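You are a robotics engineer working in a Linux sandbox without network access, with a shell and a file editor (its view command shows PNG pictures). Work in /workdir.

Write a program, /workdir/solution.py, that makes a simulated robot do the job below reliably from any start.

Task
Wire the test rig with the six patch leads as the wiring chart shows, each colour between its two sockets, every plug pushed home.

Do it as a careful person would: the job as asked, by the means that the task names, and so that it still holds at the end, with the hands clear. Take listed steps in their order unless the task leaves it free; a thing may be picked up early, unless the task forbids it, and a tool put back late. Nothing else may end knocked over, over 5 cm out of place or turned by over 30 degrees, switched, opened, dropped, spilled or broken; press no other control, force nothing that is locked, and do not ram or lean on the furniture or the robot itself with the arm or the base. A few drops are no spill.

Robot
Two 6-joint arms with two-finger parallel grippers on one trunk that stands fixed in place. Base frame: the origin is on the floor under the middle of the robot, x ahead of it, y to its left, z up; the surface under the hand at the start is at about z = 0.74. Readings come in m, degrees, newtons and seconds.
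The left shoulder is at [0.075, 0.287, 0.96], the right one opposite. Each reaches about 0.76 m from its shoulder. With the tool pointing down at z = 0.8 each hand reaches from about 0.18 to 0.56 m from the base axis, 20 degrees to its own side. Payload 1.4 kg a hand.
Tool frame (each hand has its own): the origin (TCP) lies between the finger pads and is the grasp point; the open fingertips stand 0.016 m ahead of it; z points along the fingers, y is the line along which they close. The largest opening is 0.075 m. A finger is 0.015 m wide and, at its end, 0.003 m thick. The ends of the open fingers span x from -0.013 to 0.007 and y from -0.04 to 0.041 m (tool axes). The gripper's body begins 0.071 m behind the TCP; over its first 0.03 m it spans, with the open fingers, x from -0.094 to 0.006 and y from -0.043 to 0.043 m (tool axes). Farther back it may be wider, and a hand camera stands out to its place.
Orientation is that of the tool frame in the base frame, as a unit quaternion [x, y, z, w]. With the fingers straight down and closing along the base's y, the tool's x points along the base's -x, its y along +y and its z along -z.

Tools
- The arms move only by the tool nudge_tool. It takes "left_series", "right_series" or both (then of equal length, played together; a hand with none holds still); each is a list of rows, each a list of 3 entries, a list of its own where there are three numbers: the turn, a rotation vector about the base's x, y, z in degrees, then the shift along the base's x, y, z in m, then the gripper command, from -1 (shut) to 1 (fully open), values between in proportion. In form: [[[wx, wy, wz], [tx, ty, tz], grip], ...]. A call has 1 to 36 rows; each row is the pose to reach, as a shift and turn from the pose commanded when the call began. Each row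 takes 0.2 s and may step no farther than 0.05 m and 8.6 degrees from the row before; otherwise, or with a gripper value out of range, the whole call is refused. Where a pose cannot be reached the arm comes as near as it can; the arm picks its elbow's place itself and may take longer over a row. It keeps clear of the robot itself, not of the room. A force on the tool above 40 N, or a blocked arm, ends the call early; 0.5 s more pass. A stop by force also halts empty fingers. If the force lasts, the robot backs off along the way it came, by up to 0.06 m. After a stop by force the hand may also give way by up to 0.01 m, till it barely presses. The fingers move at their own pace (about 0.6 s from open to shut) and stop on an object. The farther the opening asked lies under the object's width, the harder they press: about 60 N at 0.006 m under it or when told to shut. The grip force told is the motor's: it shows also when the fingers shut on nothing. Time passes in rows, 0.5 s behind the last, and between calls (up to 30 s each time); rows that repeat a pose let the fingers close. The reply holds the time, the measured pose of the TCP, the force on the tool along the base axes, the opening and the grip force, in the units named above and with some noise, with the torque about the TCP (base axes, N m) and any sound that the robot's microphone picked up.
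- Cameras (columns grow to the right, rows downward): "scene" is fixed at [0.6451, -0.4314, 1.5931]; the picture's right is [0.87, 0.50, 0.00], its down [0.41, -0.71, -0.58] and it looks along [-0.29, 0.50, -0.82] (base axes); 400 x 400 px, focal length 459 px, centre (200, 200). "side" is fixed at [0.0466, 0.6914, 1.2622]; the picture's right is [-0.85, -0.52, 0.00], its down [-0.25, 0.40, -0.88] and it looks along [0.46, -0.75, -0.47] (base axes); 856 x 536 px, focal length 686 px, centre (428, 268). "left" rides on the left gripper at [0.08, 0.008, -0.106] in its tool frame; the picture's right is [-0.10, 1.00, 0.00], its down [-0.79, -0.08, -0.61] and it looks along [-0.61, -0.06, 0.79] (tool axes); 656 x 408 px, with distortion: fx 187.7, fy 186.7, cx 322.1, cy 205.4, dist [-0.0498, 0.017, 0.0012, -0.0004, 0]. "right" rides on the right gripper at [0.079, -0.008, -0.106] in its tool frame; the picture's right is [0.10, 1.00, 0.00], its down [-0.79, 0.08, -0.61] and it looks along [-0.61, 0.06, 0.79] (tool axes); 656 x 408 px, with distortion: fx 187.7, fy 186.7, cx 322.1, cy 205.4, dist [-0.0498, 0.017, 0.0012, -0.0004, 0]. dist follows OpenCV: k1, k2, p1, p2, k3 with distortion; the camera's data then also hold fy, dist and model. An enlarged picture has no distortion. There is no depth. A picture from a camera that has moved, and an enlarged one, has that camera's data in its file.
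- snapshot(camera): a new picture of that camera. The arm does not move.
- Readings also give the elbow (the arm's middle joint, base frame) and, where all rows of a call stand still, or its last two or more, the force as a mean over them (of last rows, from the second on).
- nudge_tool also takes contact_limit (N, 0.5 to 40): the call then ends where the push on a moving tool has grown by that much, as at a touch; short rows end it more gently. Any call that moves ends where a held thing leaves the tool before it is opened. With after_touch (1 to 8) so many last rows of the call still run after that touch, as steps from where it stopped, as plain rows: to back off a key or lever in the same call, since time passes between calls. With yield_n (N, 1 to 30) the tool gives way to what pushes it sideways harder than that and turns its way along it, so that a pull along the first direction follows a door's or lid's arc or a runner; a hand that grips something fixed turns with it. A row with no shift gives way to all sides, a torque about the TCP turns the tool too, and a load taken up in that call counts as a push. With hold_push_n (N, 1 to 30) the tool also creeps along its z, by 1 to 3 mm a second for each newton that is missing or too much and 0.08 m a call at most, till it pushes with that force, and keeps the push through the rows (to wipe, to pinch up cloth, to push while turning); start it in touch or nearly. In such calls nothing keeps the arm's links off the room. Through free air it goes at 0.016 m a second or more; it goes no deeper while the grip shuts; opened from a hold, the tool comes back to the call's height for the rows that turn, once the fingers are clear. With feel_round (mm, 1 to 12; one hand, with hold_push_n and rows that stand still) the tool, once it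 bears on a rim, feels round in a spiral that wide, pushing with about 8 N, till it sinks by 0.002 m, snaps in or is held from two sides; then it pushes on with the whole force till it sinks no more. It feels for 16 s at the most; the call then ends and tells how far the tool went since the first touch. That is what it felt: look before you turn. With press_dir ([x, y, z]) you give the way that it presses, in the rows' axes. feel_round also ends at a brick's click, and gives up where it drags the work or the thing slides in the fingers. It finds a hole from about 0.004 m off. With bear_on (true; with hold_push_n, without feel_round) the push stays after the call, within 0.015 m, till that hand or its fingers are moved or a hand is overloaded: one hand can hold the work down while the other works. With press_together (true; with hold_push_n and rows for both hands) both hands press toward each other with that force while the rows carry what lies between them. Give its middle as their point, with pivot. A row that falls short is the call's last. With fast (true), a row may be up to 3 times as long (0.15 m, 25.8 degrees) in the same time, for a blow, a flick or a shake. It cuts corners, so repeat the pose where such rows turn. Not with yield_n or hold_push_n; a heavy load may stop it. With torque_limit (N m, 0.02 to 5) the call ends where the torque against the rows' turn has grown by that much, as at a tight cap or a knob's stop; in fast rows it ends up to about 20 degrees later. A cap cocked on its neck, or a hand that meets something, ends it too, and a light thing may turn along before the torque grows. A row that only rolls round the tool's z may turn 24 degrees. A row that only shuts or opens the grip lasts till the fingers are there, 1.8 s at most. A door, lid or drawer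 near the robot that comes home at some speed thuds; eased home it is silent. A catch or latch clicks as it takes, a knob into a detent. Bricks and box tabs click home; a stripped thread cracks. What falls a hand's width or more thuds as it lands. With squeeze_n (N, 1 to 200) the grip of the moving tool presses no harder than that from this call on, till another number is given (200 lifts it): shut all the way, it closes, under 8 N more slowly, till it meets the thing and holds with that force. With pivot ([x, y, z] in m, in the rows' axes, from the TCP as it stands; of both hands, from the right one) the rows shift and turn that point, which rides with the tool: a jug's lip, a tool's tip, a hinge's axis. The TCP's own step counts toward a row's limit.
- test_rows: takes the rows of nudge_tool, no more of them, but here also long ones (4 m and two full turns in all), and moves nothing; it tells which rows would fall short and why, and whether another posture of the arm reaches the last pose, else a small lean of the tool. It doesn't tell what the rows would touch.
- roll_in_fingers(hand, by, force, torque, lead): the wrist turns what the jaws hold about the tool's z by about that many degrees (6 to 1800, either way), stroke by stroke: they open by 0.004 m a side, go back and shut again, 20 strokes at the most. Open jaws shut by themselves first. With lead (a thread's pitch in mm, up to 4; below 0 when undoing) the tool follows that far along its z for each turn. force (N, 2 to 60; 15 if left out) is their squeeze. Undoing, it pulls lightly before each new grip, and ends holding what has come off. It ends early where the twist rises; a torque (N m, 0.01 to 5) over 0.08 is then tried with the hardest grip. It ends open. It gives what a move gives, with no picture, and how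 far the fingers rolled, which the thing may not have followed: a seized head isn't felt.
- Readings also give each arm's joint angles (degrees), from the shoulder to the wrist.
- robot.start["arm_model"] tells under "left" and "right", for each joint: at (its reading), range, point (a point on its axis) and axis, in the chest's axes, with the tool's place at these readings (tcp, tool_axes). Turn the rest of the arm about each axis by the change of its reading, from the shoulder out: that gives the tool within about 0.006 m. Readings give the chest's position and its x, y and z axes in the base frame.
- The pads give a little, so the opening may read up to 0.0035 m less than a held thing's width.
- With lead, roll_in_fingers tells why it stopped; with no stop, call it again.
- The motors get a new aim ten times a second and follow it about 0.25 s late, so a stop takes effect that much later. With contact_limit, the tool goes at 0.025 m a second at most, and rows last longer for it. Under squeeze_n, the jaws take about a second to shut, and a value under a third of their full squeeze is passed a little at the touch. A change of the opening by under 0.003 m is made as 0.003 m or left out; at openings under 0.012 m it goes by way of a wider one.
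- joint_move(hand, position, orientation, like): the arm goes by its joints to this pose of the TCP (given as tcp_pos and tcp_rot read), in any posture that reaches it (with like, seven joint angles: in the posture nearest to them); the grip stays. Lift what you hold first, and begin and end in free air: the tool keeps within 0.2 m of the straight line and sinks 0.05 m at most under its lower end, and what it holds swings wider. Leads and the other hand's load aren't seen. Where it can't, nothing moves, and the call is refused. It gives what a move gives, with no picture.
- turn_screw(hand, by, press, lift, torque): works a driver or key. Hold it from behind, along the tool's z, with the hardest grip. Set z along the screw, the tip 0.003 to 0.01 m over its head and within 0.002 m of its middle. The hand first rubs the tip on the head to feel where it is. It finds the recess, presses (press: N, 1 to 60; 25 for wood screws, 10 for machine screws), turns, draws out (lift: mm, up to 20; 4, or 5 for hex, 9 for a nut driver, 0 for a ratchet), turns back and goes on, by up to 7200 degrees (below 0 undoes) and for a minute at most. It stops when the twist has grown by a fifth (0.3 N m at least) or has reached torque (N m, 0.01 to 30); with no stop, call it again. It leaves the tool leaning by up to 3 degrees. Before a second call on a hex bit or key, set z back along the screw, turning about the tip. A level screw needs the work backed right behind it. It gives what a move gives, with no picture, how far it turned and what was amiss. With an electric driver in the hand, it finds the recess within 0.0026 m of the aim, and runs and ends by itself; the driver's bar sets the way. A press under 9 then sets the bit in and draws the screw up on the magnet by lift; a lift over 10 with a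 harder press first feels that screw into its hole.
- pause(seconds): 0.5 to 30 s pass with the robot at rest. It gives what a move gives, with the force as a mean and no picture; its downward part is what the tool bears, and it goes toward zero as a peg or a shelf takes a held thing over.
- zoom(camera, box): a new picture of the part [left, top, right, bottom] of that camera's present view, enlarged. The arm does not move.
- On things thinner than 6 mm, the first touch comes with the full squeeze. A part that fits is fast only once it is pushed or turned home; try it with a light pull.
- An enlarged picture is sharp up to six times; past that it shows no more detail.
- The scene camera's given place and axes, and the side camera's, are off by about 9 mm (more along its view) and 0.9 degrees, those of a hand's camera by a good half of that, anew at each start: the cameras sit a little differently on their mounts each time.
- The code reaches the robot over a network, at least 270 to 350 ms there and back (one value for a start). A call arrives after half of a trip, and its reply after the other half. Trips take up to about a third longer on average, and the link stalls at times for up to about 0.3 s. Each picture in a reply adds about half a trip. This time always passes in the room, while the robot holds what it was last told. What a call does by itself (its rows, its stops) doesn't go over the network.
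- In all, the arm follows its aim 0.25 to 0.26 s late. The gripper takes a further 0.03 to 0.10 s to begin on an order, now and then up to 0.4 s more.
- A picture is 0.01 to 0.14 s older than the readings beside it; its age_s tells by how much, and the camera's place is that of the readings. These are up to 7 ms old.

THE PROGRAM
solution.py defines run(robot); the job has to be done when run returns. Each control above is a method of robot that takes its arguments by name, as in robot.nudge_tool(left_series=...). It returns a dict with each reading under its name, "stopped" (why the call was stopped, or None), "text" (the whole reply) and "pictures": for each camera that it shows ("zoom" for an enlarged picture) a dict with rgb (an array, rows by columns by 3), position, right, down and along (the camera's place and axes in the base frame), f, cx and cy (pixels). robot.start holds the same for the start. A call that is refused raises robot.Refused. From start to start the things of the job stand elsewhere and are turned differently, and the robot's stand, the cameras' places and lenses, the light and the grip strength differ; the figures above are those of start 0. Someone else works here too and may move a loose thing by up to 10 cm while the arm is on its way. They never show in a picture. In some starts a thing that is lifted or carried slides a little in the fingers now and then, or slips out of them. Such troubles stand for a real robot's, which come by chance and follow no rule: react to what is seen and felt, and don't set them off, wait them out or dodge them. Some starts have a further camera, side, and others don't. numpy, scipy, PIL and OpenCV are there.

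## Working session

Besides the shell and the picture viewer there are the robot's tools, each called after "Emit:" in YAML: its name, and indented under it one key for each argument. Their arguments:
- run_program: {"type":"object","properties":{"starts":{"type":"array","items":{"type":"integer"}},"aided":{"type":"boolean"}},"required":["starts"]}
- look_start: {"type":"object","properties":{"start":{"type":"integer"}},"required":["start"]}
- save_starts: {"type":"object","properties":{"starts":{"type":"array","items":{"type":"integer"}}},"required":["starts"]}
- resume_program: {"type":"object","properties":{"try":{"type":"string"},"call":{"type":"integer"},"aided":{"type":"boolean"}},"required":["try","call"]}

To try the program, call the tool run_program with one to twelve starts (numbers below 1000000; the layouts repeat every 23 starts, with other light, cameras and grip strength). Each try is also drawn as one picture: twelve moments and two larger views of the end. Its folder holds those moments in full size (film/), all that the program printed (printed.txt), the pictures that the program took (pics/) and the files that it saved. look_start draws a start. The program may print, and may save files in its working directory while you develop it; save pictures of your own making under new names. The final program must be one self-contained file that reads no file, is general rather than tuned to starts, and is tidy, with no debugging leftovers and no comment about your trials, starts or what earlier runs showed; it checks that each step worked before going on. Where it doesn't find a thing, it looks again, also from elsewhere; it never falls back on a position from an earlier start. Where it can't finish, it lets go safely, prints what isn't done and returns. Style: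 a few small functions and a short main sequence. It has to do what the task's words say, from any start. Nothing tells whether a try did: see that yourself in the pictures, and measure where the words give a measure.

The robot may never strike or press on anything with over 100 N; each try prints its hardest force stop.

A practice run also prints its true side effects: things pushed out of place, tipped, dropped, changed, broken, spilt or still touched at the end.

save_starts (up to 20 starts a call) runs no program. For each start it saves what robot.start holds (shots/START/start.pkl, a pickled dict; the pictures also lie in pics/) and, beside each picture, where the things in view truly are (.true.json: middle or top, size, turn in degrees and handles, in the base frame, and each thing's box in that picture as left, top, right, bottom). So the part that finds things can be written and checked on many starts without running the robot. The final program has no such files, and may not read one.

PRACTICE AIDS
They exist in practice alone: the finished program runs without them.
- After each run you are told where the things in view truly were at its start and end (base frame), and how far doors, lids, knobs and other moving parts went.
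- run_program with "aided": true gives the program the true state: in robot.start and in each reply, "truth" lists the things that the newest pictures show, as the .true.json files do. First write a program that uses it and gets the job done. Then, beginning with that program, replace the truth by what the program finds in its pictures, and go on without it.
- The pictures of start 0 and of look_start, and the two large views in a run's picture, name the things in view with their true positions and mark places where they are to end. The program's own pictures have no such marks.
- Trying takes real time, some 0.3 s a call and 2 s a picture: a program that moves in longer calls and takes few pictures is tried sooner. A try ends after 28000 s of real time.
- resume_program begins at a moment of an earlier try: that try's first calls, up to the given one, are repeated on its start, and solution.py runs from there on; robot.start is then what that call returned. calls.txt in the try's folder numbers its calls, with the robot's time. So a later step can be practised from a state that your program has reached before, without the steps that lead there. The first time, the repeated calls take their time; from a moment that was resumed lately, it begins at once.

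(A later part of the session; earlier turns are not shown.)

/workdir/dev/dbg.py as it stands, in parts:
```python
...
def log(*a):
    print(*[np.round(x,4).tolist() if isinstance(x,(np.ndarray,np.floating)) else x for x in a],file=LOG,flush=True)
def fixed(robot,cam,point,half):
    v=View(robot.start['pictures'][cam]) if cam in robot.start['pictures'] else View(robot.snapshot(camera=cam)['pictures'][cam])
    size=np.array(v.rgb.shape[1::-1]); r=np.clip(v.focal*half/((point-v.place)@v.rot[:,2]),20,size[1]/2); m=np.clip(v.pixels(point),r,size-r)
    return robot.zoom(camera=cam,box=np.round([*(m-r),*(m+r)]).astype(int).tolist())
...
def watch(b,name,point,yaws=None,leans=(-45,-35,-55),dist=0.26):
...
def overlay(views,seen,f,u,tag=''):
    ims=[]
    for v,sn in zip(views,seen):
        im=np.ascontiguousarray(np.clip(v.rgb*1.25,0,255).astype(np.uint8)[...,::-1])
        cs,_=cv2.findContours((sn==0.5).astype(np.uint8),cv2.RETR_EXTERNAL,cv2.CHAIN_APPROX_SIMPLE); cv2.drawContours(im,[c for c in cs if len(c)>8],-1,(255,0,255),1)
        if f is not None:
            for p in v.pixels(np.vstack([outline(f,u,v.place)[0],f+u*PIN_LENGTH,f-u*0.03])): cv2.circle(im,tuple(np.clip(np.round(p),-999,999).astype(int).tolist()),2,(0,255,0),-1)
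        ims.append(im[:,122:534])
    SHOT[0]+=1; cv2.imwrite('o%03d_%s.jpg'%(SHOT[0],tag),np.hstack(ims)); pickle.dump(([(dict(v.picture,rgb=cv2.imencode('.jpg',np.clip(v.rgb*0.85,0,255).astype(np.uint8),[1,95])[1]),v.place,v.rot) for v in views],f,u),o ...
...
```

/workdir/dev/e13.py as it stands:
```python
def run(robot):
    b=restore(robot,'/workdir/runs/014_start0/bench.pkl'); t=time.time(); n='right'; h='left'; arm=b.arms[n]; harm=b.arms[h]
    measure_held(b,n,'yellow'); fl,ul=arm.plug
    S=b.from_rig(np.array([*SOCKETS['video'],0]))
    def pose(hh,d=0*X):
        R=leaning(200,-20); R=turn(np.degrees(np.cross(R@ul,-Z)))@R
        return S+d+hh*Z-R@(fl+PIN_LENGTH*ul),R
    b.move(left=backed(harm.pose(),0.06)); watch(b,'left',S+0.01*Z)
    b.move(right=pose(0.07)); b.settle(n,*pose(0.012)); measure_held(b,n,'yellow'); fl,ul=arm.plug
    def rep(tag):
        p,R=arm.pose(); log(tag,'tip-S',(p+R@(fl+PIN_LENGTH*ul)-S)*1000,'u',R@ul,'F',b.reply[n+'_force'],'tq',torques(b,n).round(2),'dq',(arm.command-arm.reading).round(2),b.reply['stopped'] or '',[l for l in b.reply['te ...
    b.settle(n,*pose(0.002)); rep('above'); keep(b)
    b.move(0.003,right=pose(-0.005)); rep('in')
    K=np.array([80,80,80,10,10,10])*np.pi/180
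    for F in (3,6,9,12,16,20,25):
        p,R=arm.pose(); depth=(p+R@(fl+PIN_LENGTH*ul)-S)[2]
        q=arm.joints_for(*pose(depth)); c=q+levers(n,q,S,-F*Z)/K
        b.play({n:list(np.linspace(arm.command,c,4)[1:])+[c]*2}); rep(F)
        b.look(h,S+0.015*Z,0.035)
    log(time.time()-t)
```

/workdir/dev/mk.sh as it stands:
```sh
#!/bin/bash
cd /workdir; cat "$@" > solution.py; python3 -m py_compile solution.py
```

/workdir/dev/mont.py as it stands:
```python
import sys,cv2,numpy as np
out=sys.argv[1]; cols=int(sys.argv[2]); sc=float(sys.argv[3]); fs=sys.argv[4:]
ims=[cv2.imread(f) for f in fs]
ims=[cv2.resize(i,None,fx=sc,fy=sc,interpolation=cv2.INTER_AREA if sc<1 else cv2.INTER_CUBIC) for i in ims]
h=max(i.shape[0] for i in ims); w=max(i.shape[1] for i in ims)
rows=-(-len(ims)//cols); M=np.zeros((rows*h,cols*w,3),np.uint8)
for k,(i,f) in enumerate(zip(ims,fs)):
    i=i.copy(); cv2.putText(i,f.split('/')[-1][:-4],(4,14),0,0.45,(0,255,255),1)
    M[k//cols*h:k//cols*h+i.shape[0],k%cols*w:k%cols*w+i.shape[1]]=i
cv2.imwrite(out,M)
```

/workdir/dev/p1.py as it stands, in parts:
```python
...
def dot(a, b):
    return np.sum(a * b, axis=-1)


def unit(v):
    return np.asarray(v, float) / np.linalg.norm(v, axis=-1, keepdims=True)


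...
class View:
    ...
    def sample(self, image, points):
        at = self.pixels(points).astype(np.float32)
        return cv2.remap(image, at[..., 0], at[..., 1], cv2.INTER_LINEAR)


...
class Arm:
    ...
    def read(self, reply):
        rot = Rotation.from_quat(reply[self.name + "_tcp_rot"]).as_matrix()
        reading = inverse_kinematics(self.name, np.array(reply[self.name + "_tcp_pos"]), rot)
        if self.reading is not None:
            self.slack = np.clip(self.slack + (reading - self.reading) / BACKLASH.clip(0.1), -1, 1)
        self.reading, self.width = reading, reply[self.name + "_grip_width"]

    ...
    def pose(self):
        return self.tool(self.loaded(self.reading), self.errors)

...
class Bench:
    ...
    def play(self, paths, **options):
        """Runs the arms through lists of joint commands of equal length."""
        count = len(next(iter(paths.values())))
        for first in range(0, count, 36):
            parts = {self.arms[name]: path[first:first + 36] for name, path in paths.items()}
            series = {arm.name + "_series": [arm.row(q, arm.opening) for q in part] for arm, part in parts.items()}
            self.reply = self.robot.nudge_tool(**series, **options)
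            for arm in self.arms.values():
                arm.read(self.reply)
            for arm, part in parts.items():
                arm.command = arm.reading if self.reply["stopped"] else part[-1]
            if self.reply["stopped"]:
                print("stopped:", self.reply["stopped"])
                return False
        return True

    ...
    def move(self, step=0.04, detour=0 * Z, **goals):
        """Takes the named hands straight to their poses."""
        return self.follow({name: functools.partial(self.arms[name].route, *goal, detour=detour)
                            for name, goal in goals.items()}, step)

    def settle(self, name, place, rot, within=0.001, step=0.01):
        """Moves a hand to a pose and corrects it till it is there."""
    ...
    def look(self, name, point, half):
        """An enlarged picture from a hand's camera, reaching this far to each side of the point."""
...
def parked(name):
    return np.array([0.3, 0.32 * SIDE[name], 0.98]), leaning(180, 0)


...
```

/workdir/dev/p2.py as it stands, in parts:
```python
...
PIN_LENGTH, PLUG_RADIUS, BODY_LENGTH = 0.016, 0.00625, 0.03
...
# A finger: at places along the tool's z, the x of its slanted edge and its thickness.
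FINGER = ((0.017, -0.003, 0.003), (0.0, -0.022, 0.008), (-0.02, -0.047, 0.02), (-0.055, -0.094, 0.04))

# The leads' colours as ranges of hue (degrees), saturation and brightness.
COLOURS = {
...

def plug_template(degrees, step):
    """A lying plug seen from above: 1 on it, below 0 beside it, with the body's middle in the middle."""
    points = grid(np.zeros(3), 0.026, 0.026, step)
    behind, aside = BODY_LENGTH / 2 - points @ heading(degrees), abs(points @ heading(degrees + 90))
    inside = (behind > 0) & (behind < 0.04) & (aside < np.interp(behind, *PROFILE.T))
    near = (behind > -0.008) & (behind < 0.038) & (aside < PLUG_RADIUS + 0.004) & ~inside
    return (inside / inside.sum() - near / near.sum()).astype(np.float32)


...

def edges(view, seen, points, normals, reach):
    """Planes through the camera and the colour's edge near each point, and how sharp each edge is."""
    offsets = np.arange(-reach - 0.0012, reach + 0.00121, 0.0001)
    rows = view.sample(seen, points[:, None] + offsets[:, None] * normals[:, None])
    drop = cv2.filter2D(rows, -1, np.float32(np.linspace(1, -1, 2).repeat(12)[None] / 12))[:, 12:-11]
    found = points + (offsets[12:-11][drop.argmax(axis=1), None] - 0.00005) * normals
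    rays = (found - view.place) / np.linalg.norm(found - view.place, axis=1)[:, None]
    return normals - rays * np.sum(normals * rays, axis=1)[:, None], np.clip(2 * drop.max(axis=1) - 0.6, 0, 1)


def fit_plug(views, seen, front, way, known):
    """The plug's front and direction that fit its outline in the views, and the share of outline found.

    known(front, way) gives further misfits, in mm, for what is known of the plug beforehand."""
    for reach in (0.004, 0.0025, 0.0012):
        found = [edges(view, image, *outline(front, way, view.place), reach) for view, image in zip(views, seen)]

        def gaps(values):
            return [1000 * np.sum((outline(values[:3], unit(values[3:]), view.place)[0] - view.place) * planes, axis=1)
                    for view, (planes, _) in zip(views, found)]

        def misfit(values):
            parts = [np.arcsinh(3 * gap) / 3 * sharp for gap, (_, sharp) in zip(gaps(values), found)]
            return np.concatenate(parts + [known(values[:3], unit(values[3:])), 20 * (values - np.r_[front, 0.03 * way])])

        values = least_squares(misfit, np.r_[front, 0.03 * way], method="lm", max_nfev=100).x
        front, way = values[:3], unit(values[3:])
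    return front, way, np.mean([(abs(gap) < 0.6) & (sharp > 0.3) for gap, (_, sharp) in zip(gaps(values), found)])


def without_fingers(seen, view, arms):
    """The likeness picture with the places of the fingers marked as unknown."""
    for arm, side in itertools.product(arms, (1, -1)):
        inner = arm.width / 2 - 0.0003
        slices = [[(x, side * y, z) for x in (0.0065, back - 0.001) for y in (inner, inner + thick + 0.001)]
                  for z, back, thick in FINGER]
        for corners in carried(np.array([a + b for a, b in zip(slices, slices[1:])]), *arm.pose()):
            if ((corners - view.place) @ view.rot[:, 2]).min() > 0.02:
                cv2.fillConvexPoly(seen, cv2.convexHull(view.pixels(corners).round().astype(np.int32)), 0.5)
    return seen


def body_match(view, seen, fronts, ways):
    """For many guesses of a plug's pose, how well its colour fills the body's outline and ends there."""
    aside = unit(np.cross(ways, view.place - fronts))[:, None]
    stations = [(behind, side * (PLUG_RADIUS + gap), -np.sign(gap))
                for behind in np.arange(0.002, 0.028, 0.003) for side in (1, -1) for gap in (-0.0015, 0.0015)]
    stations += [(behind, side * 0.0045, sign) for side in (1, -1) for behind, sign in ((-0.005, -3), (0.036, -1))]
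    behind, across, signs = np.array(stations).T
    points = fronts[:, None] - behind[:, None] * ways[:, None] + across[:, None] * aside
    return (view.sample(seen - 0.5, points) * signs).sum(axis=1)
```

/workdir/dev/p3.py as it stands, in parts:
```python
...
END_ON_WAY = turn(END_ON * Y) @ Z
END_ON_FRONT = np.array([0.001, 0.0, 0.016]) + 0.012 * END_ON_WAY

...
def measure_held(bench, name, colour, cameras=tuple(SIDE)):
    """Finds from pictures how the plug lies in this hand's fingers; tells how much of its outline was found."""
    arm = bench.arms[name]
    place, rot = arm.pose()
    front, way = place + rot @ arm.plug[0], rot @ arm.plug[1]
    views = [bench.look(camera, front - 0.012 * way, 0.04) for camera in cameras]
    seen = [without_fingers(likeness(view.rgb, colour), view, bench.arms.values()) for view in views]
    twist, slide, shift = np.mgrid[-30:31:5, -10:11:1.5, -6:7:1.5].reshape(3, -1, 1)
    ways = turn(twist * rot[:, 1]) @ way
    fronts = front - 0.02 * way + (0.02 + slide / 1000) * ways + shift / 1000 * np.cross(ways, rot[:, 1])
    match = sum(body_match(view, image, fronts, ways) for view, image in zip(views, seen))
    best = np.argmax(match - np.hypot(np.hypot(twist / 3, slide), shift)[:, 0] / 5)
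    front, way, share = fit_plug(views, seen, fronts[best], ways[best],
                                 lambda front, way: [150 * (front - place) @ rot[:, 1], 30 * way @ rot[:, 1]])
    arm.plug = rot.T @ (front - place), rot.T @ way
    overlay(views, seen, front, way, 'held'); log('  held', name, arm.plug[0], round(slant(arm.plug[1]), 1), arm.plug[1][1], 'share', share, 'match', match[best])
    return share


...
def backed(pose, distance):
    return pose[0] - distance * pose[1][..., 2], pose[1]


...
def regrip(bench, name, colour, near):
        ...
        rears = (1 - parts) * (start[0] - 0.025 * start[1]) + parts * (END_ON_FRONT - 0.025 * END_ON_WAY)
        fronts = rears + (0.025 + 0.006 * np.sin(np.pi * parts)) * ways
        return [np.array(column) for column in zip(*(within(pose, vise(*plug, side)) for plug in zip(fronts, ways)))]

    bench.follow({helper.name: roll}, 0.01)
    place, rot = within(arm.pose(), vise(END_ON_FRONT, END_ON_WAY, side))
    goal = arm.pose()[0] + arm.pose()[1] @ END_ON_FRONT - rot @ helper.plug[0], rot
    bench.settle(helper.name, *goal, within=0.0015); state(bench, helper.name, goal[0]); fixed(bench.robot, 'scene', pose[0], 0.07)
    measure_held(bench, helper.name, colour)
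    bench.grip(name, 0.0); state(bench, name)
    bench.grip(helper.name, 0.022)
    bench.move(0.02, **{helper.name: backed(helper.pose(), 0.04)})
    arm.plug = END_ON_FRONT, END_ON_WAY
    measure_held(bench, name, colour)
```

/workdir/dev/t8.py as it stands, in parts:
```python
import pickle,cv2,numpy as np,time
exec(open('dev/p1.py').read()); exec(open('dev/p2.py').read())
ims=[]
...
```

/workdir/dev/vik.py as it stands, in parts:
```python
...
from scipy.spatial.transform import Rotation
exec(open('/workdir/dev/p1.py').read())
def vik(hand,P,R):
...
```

View /workdir/runs/015_start0/film.png

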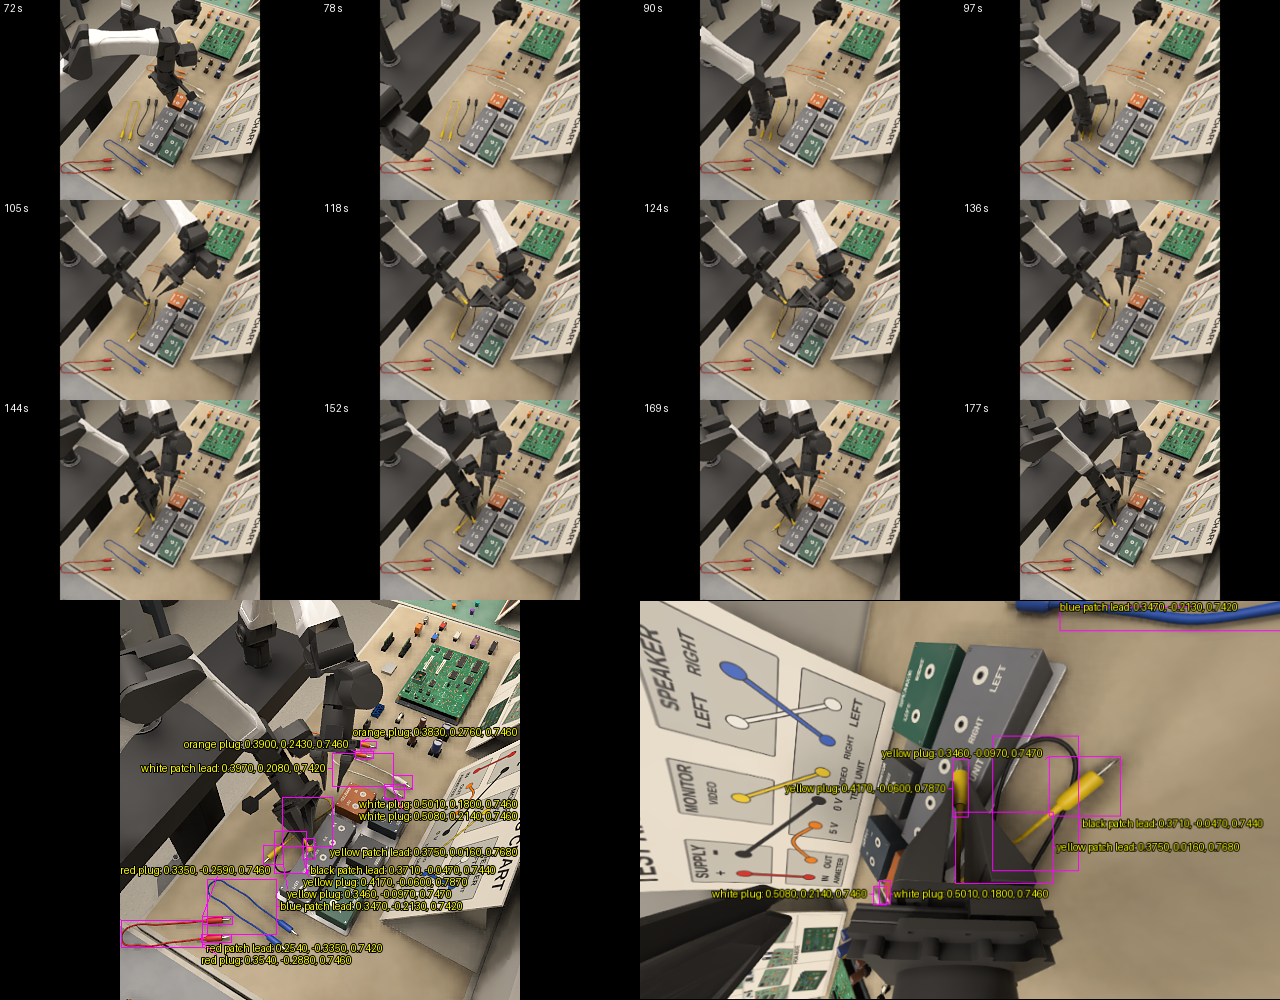

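View /workdir/v/a.png

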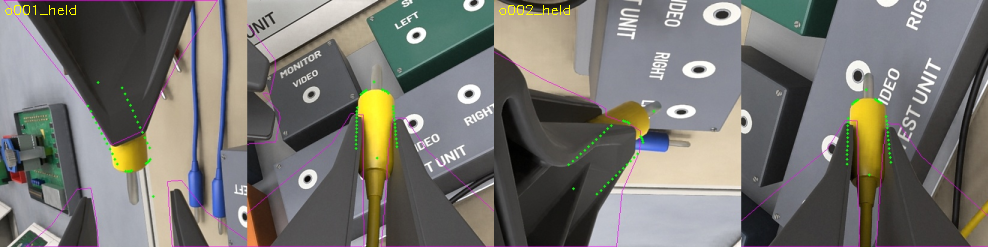

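```bash
cd /workdir && python3 - <<'E'
s=open('dev/p2.py').read()
def sub(a,b,new):
    global s
    i=s.index(a); j=s.index(b,i) if b else len(s); s=s[:i]+new+s[j:]
sub('def edges(','def fit_plug(','''def edges(view, seen, points, normals, reach):
    """Planes through the camera and the colour's edge near each point, and how sharp each edge is."""
    offsets = np.arange(-reach - 0.0008, reach + 0.00081, 0.0001)
    rows = view.sample(seen, points[:, None] + offsets[:, None] * normals[:, None])
    drop = np.nan_to_num(np.lib.stride_tricks.sliding_window_view(rows, 17, axis=1) @ np.sign(np.arange(8, -9, -1)) / 8)
    found = points + offsets[8:-8][drop.argmax(axis=1), None] * normals
    rays = unit(found - view.place)
    return normals - rays * dot(normals, rays)[:, None], np.clip(3 * drop.max(axis=1) - 0.6, 0, 1)


''')
s=s.replace("for reach in (0.004, 0.0025, 0.0012):","for reach in (0.0025, 0.0015, 0.001):")
s=s.replace(".astype(np.int32)), 0.5)",".astype(np.int32)), np.nan)")
sub('def body_match(',None,'''def body_match(view, seen, fronts, ways):
    """For many guesses of a plug's pose, how much of the body's outline has its colour inside and not outside."""
    aside = unit(np.cross(ways, view.place - fronts))
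    bulge = 0.75 * PLUG_RADIUS * abs(dot(ways, unit(view.place - fronts)))
    onward = unit(np.cross(view.place - fronts, aside))
    pairs = [(fronts - behind * ways + PLUG_RADIUS * side, side)
             for behind in np.arange(0.002, 0.027, 0.002) for side in (aside, -aside)]
    pairs += [(fronts + bulge[:, None] * onward + 0.004 * side, onward) for side in (aside, -aside)] * 3
    points, normals = (np.stack(column, axis=1) for column in zip(*pairs))
    inside, outside = (view.sample(seen, points + gap * normals) for gap in (-0.0013, 0.0013))
    return np.nansum(np.where(np.isnan(outside), np.minimum(2 * inside - 1, 0), 2 * inside - outside - 1), axis=1)
''')
sub("# The leads' colours",'def plug_template','''# The leads' colours: for hue (degrees), saturation and the logarithm of brightness, the values at which
# a pixel begins to count, counts fully, still counts fully, and counts no more.
ANY = (-1000, -999, 999, 1000)
COLOURS = {
    "red": ((-30, -20, 8, 16), (0.4, 0.65, 2, 3), (3.2, 3.8, 9, 10)),
    "orange": ((12, 18, 34, 40), (0.55, 0.8, 2, 3), (3.4, 4.0, 9, 10)),
    "yellow": ((36, 42, 64, 72), (0.4, 0.7, 2, 3), (3.4, 4.0, 9, 10)),
    "blue": ((195, 208, 245, 255), (0.35, 0.6, 2, 3), (3.2, 3.8, 9, 10)),
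    "white": (ANY, (-2, -1, 0.1, 0.21), (4.5, 5.1, 9, 10)),
    "black": (ANY, (-2, -1, 0.5, 0.8), (-2, -1, 3.75, 4.75)),
}


def likeness(rgb, colour):
    """From 0 to 1, how much each pixel has this lead's colour."""
    hue, saturation, value = cv2.split(cv2.cvtColor(cv2.GaussianBlur(np.float32(rgb), (0, 0), 0.8), cv2.COLOR_RGB2HSV))
    channels = (hue + 60) % 360 - 60, saturation, np.log(value + 1)
    return np.float32(np.min([np.interp(c, ends, (0, 1, 1, 0)) for c, ends in zip(channels, COLOURS[colour])], axis=0))


''')
sub('FINGER = ','\n','FINGER = ((0.0165, -0.003, 0.003), (0.0, -0.02, 0.006), (-0.02, -0.044, 0.015), (-0.055, -0.094, 0.034))')
s=s.replace("for x in (0.0065, back - 0.001) for y in (inner, inner + thick + 0.001)","for x in (0.006, back) for y in (inner, inner + thick)")
open('dev/p2.py','w').write(s)
s=open('dev/p3.py').read()
s=s.replace("np.mgrid[-30:31:5, -10:11:1.5, -6:7:1.5]","np.mgrid[-32:33:4, -10:11, -6:7]")
s=s.replace("""    measure_held(bench, helper.name, colour)
""","")
s=s.replace("""    bench.move(0.02, **{helper.name: backed(helper.pose(), 0.04)})
""","""    bench.move(0.02, **{helper.name: backed(helper.pose(), 0.03)})
    bench.move(**{helper.name: (helper.pose()[0] - 0.06 * helper.pose()[1][:, 0], helper.pose()[1])})
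""")
s=s.replace("+ 0.012 * END_ON_WAY","+ 0.013 * END_ON_WAY")
open('dev/p3.py','w').write(s)
s=open('dev/dbg.py').read()
s=s.replace("(sn==0.5)","np.isnan(sn)")
s+='''
def notes(r): return [l for l in r['text'].split('\\n') if not l.startswith(('left_','right_','chest','time','left joints','right joints'))]
'''
open('dev/dbg.py','w').write(s)
s=open('dev/p1.py').read()
s=s.replace('''            if self.reply["stopped"]:
                print("stopped:", self.reply["stopped"])
''','''            if notes(self.reply): log("NOTE", self.reply["time"], notes(self.reply))
            if self.reply["stopped"]:
''')
open('dev/p1.py','w').write(s)
s=open('dev/e13.py').read()
s=s.replace("    measure_held(b,n,'yellow'); fl,ul=arm.plug\n","    measure_held(b,n,'yellow'); b.move(left=(harm.pose()[0]-0.06*harm.pose()[1][:,0],harm.pose()[1])); measure_held(b,n,'yellow'); fl,ul=arm.plug\n",1)
s=s.replace("watch(b,'left',S+0.01*Z)","b.move(left=parked('left'))").replace("b.settle(n,*pose(0.012)); measure_held(b,n,'yellow'); fl,ul=arm.plug","b.settle(n,*pose(0.012))").replace("b.look(h,S+0.015*Z,0.035)","fixed(robot,'side',S+0.015*Z,0.035)")
s=s.replace("rep('above');","rep('above'); b.look(n,S,0.025);")
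open('dev/e13.py','w').write(s)
E
dev/mk.sh dev/p1.py dev/p2.py dev/p3.py dev/dbg.py dev/e13.py
```

```text
(no output)
```

Emit:
resume_program:
  try: "014_start0"
  call: 74

```text
start 0: the program ran to its end; ended at 173 s after 37 calls; force stops 0; side effects: rig yellow a is still touched; picture: runs/016_start0/film.png
truly, at the start (base frame, m): red patch lead middle [0.254, -0.335, 0.742]; red plug middle [0.354, -0.288, 0.746], turned 124.0 degrees; red plug middle [0.335, -0.259, 0.746], turned 124.0 degrees; orange patch lead middle [0.279, 0.238, 0.742]; orange plug middle [0.39, 0.243, 0.746], turned 101.0 degrees; orange plug middle [0.383, 0.276, 0.746], turned 101.0 degrees; black patch lead middle [0.371, -0.047, 0.744]; black plug middle [0.353, 0.063, 0.746], turned -157.0 degrees; black plug middle [0.322, 0.049, 0.746], turned -157.0 degrees; yellow patch lead middle [0.298, -0.048, 0.742]; yellow plug middle [0.319, -0.157, 0.746], turned 20.0 degrees; yellow plug middle [0.351, -0.145, 0.746], turned 20.0 degrees; white patch lead middle [0.397, 0.208, 0.742]; white plug middle [0.501, 0.18, 0.746], turned 78.0 degrees; white plug middle [0.508, 0.214, 0.746], turned 78.0 degrees; blue patch lead middle [0.347, -0.213, 0.742]
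truly, at the end (base frame, m): red patch lead middle [0.254, -0.335, 0.742]; red plug middle [0.354, -0.288, 0.746], turned 124.0 degrees; red plug middle [0.335, -0.259, 0.746], turned 124.0 degrees; orange patch lead middle [0.279, 0.238, 0.742]; orange plug middle [0.39, 0.243, 0.746], turned 101.0 degrees; orange plug middle [0.383, 0.276, 0.746], turned 101.0 degrees; black patch lead middle [0.371, -0.047, 0.744]; black plug middle [0.353, 0.063, 0.746], turned -157.0 degrees; black plug middle [0.322, 0.049, 0.746], turned -157.0 degrees; yellow patch lead middle [0.465, -0.038, 0.805]; yellow plug middle [0.447, -0.06, 0.786], turned -47.0 degrees; yellow plug middle [0.36, -0.106, 0.75], turned 84.0 degrees; white patch lead middle [0.397, 0.208, 0.742]; white plug middle [0.501, 0.18, 0.746], turned 78.0 degrees; white plug middle [0.508, 0.214, 0.746], turned 78.0 degrees; blue patch lead middle [0.347, -0.213, 0.742]
```

```bash
cd /workdir && D=$(ls -td runs/*/ | head -1); cat $D/log.txt; python3 dev/mont.py v/a.png 4 0.5 $D/o*.jpg $(ls $D/pics/*zoom.png | tail -8)
```

```text
  held right [0.0048, -0.0005, 0.0288] 15.6 0.0022 share 0.4375 match 25.092899322509766
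  held right [0.006, -0.0006, 0.027] 23.3 -0.0001 share 0.2188 match 5.671000003814697
NOTE 135.6 ['left hand out of reach, approached as far as the arm can: row 2 (row 2: joint 4 at its end (1 is at the shoulder); short by 0.02 m and 0.0 degrees)']
above tip-S [-1.2558, -0.7362, 1.1561] u [-0.003, -0.0013, -1.0] F [2.5, 1.8, 0.4] tq [0.07, -0.52, -1.14, -0.68, 0.04, 0.05] dq [0.04, 0.23, 0.23, -0.14, -0.29, -0.04]  
in tip-S [-1.7484, -1.5181, -3.5852] u [-0.0043, -0.0038, -1.0] F [-0.3, -0.7, 3.4] tq [-0.17, -1.31, -0.66, 0.02, -0.07, -0.04] dq [-0.1, 1.04, 0.26, -1.03, 0.13, 0.04]  
3 tip-S [-2.036, -1.6001, -4.0701] u [-0.0059, -0.0043, -1.0] F [-1.6, -0.6, 2.6] tq [0.19, -0.94, -0.18, 0.19, 0.06, -0.03] dq [-0.07, 0.97, 0.42, 0.68, 0.19, 0.02]  
6 tip-S [-2.4061, -1.8553, -5.1702] u [-0.006, -0.0045, -1.0] F [0.2, 0.4, 4.7] tq [0.09, -2.02, -1.4, -0.32, -0.0, 0.01] dq [-0.08, 1.9, 0.84, 1.83, 0.32, 0.03]  
9 tip-S [-2.8846, -1.995, -6.9762] u [-0.0095, -0.006, -0.9999] F [-2.2, -1.3, 8.3] tq [0.04, -3.26, -1.45, 0.06, -0.0, -0.01] dq [-0.06, 2.66, 1.58, 2.63, 0.33, 0.17]  
12 tip-S [-3.1276, -1.9792, -10.8323] u [-0.0116, -0.0063, -0.9999] F [1.0, 0.3, 9.5] tq [-0.13, -4.19, -2.95, -0.75, -0.09, -0.01] dq [0.05, 3.3, 2.13, 3.82, 0.4, 0.15]  
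16 tip-S [-4.0472, -2.4357, -12.8155] u [-0.0134, -0.0067, -0.9999] F [-1.0, -0.4, 14.4] tq [0.1, -5.98, -3.54, -0.54, -0.04, -0.02] dq [0.02, 4.84, 2.9, 4.73, 0.54, 0.15]  
20 tip-S [-4.9014, -2.8883, -14.7798] u [-0.0184, -0.0094, -0.9998] F [0.5, -0.1, 19.0] tq [-0.15, -8.05, -5.19, -1.02, -0.08, -0.01] dq [-0.01, 5.99, 3.91, 5.55, 0.68, 0.26]  
25 tip-S [-7.7303, -4.2928, -19.7738] u [-0.0315, -0.0157, -0.9994] F [-1.4, -1.0, 22.3] tq [-0.04, -9.18, -5.31, -0.72, -0.05, -0.0] dq [-0.03, 7.09, 5.02, 6.63, 0.79, 0.31]  
70.00736045837402
```

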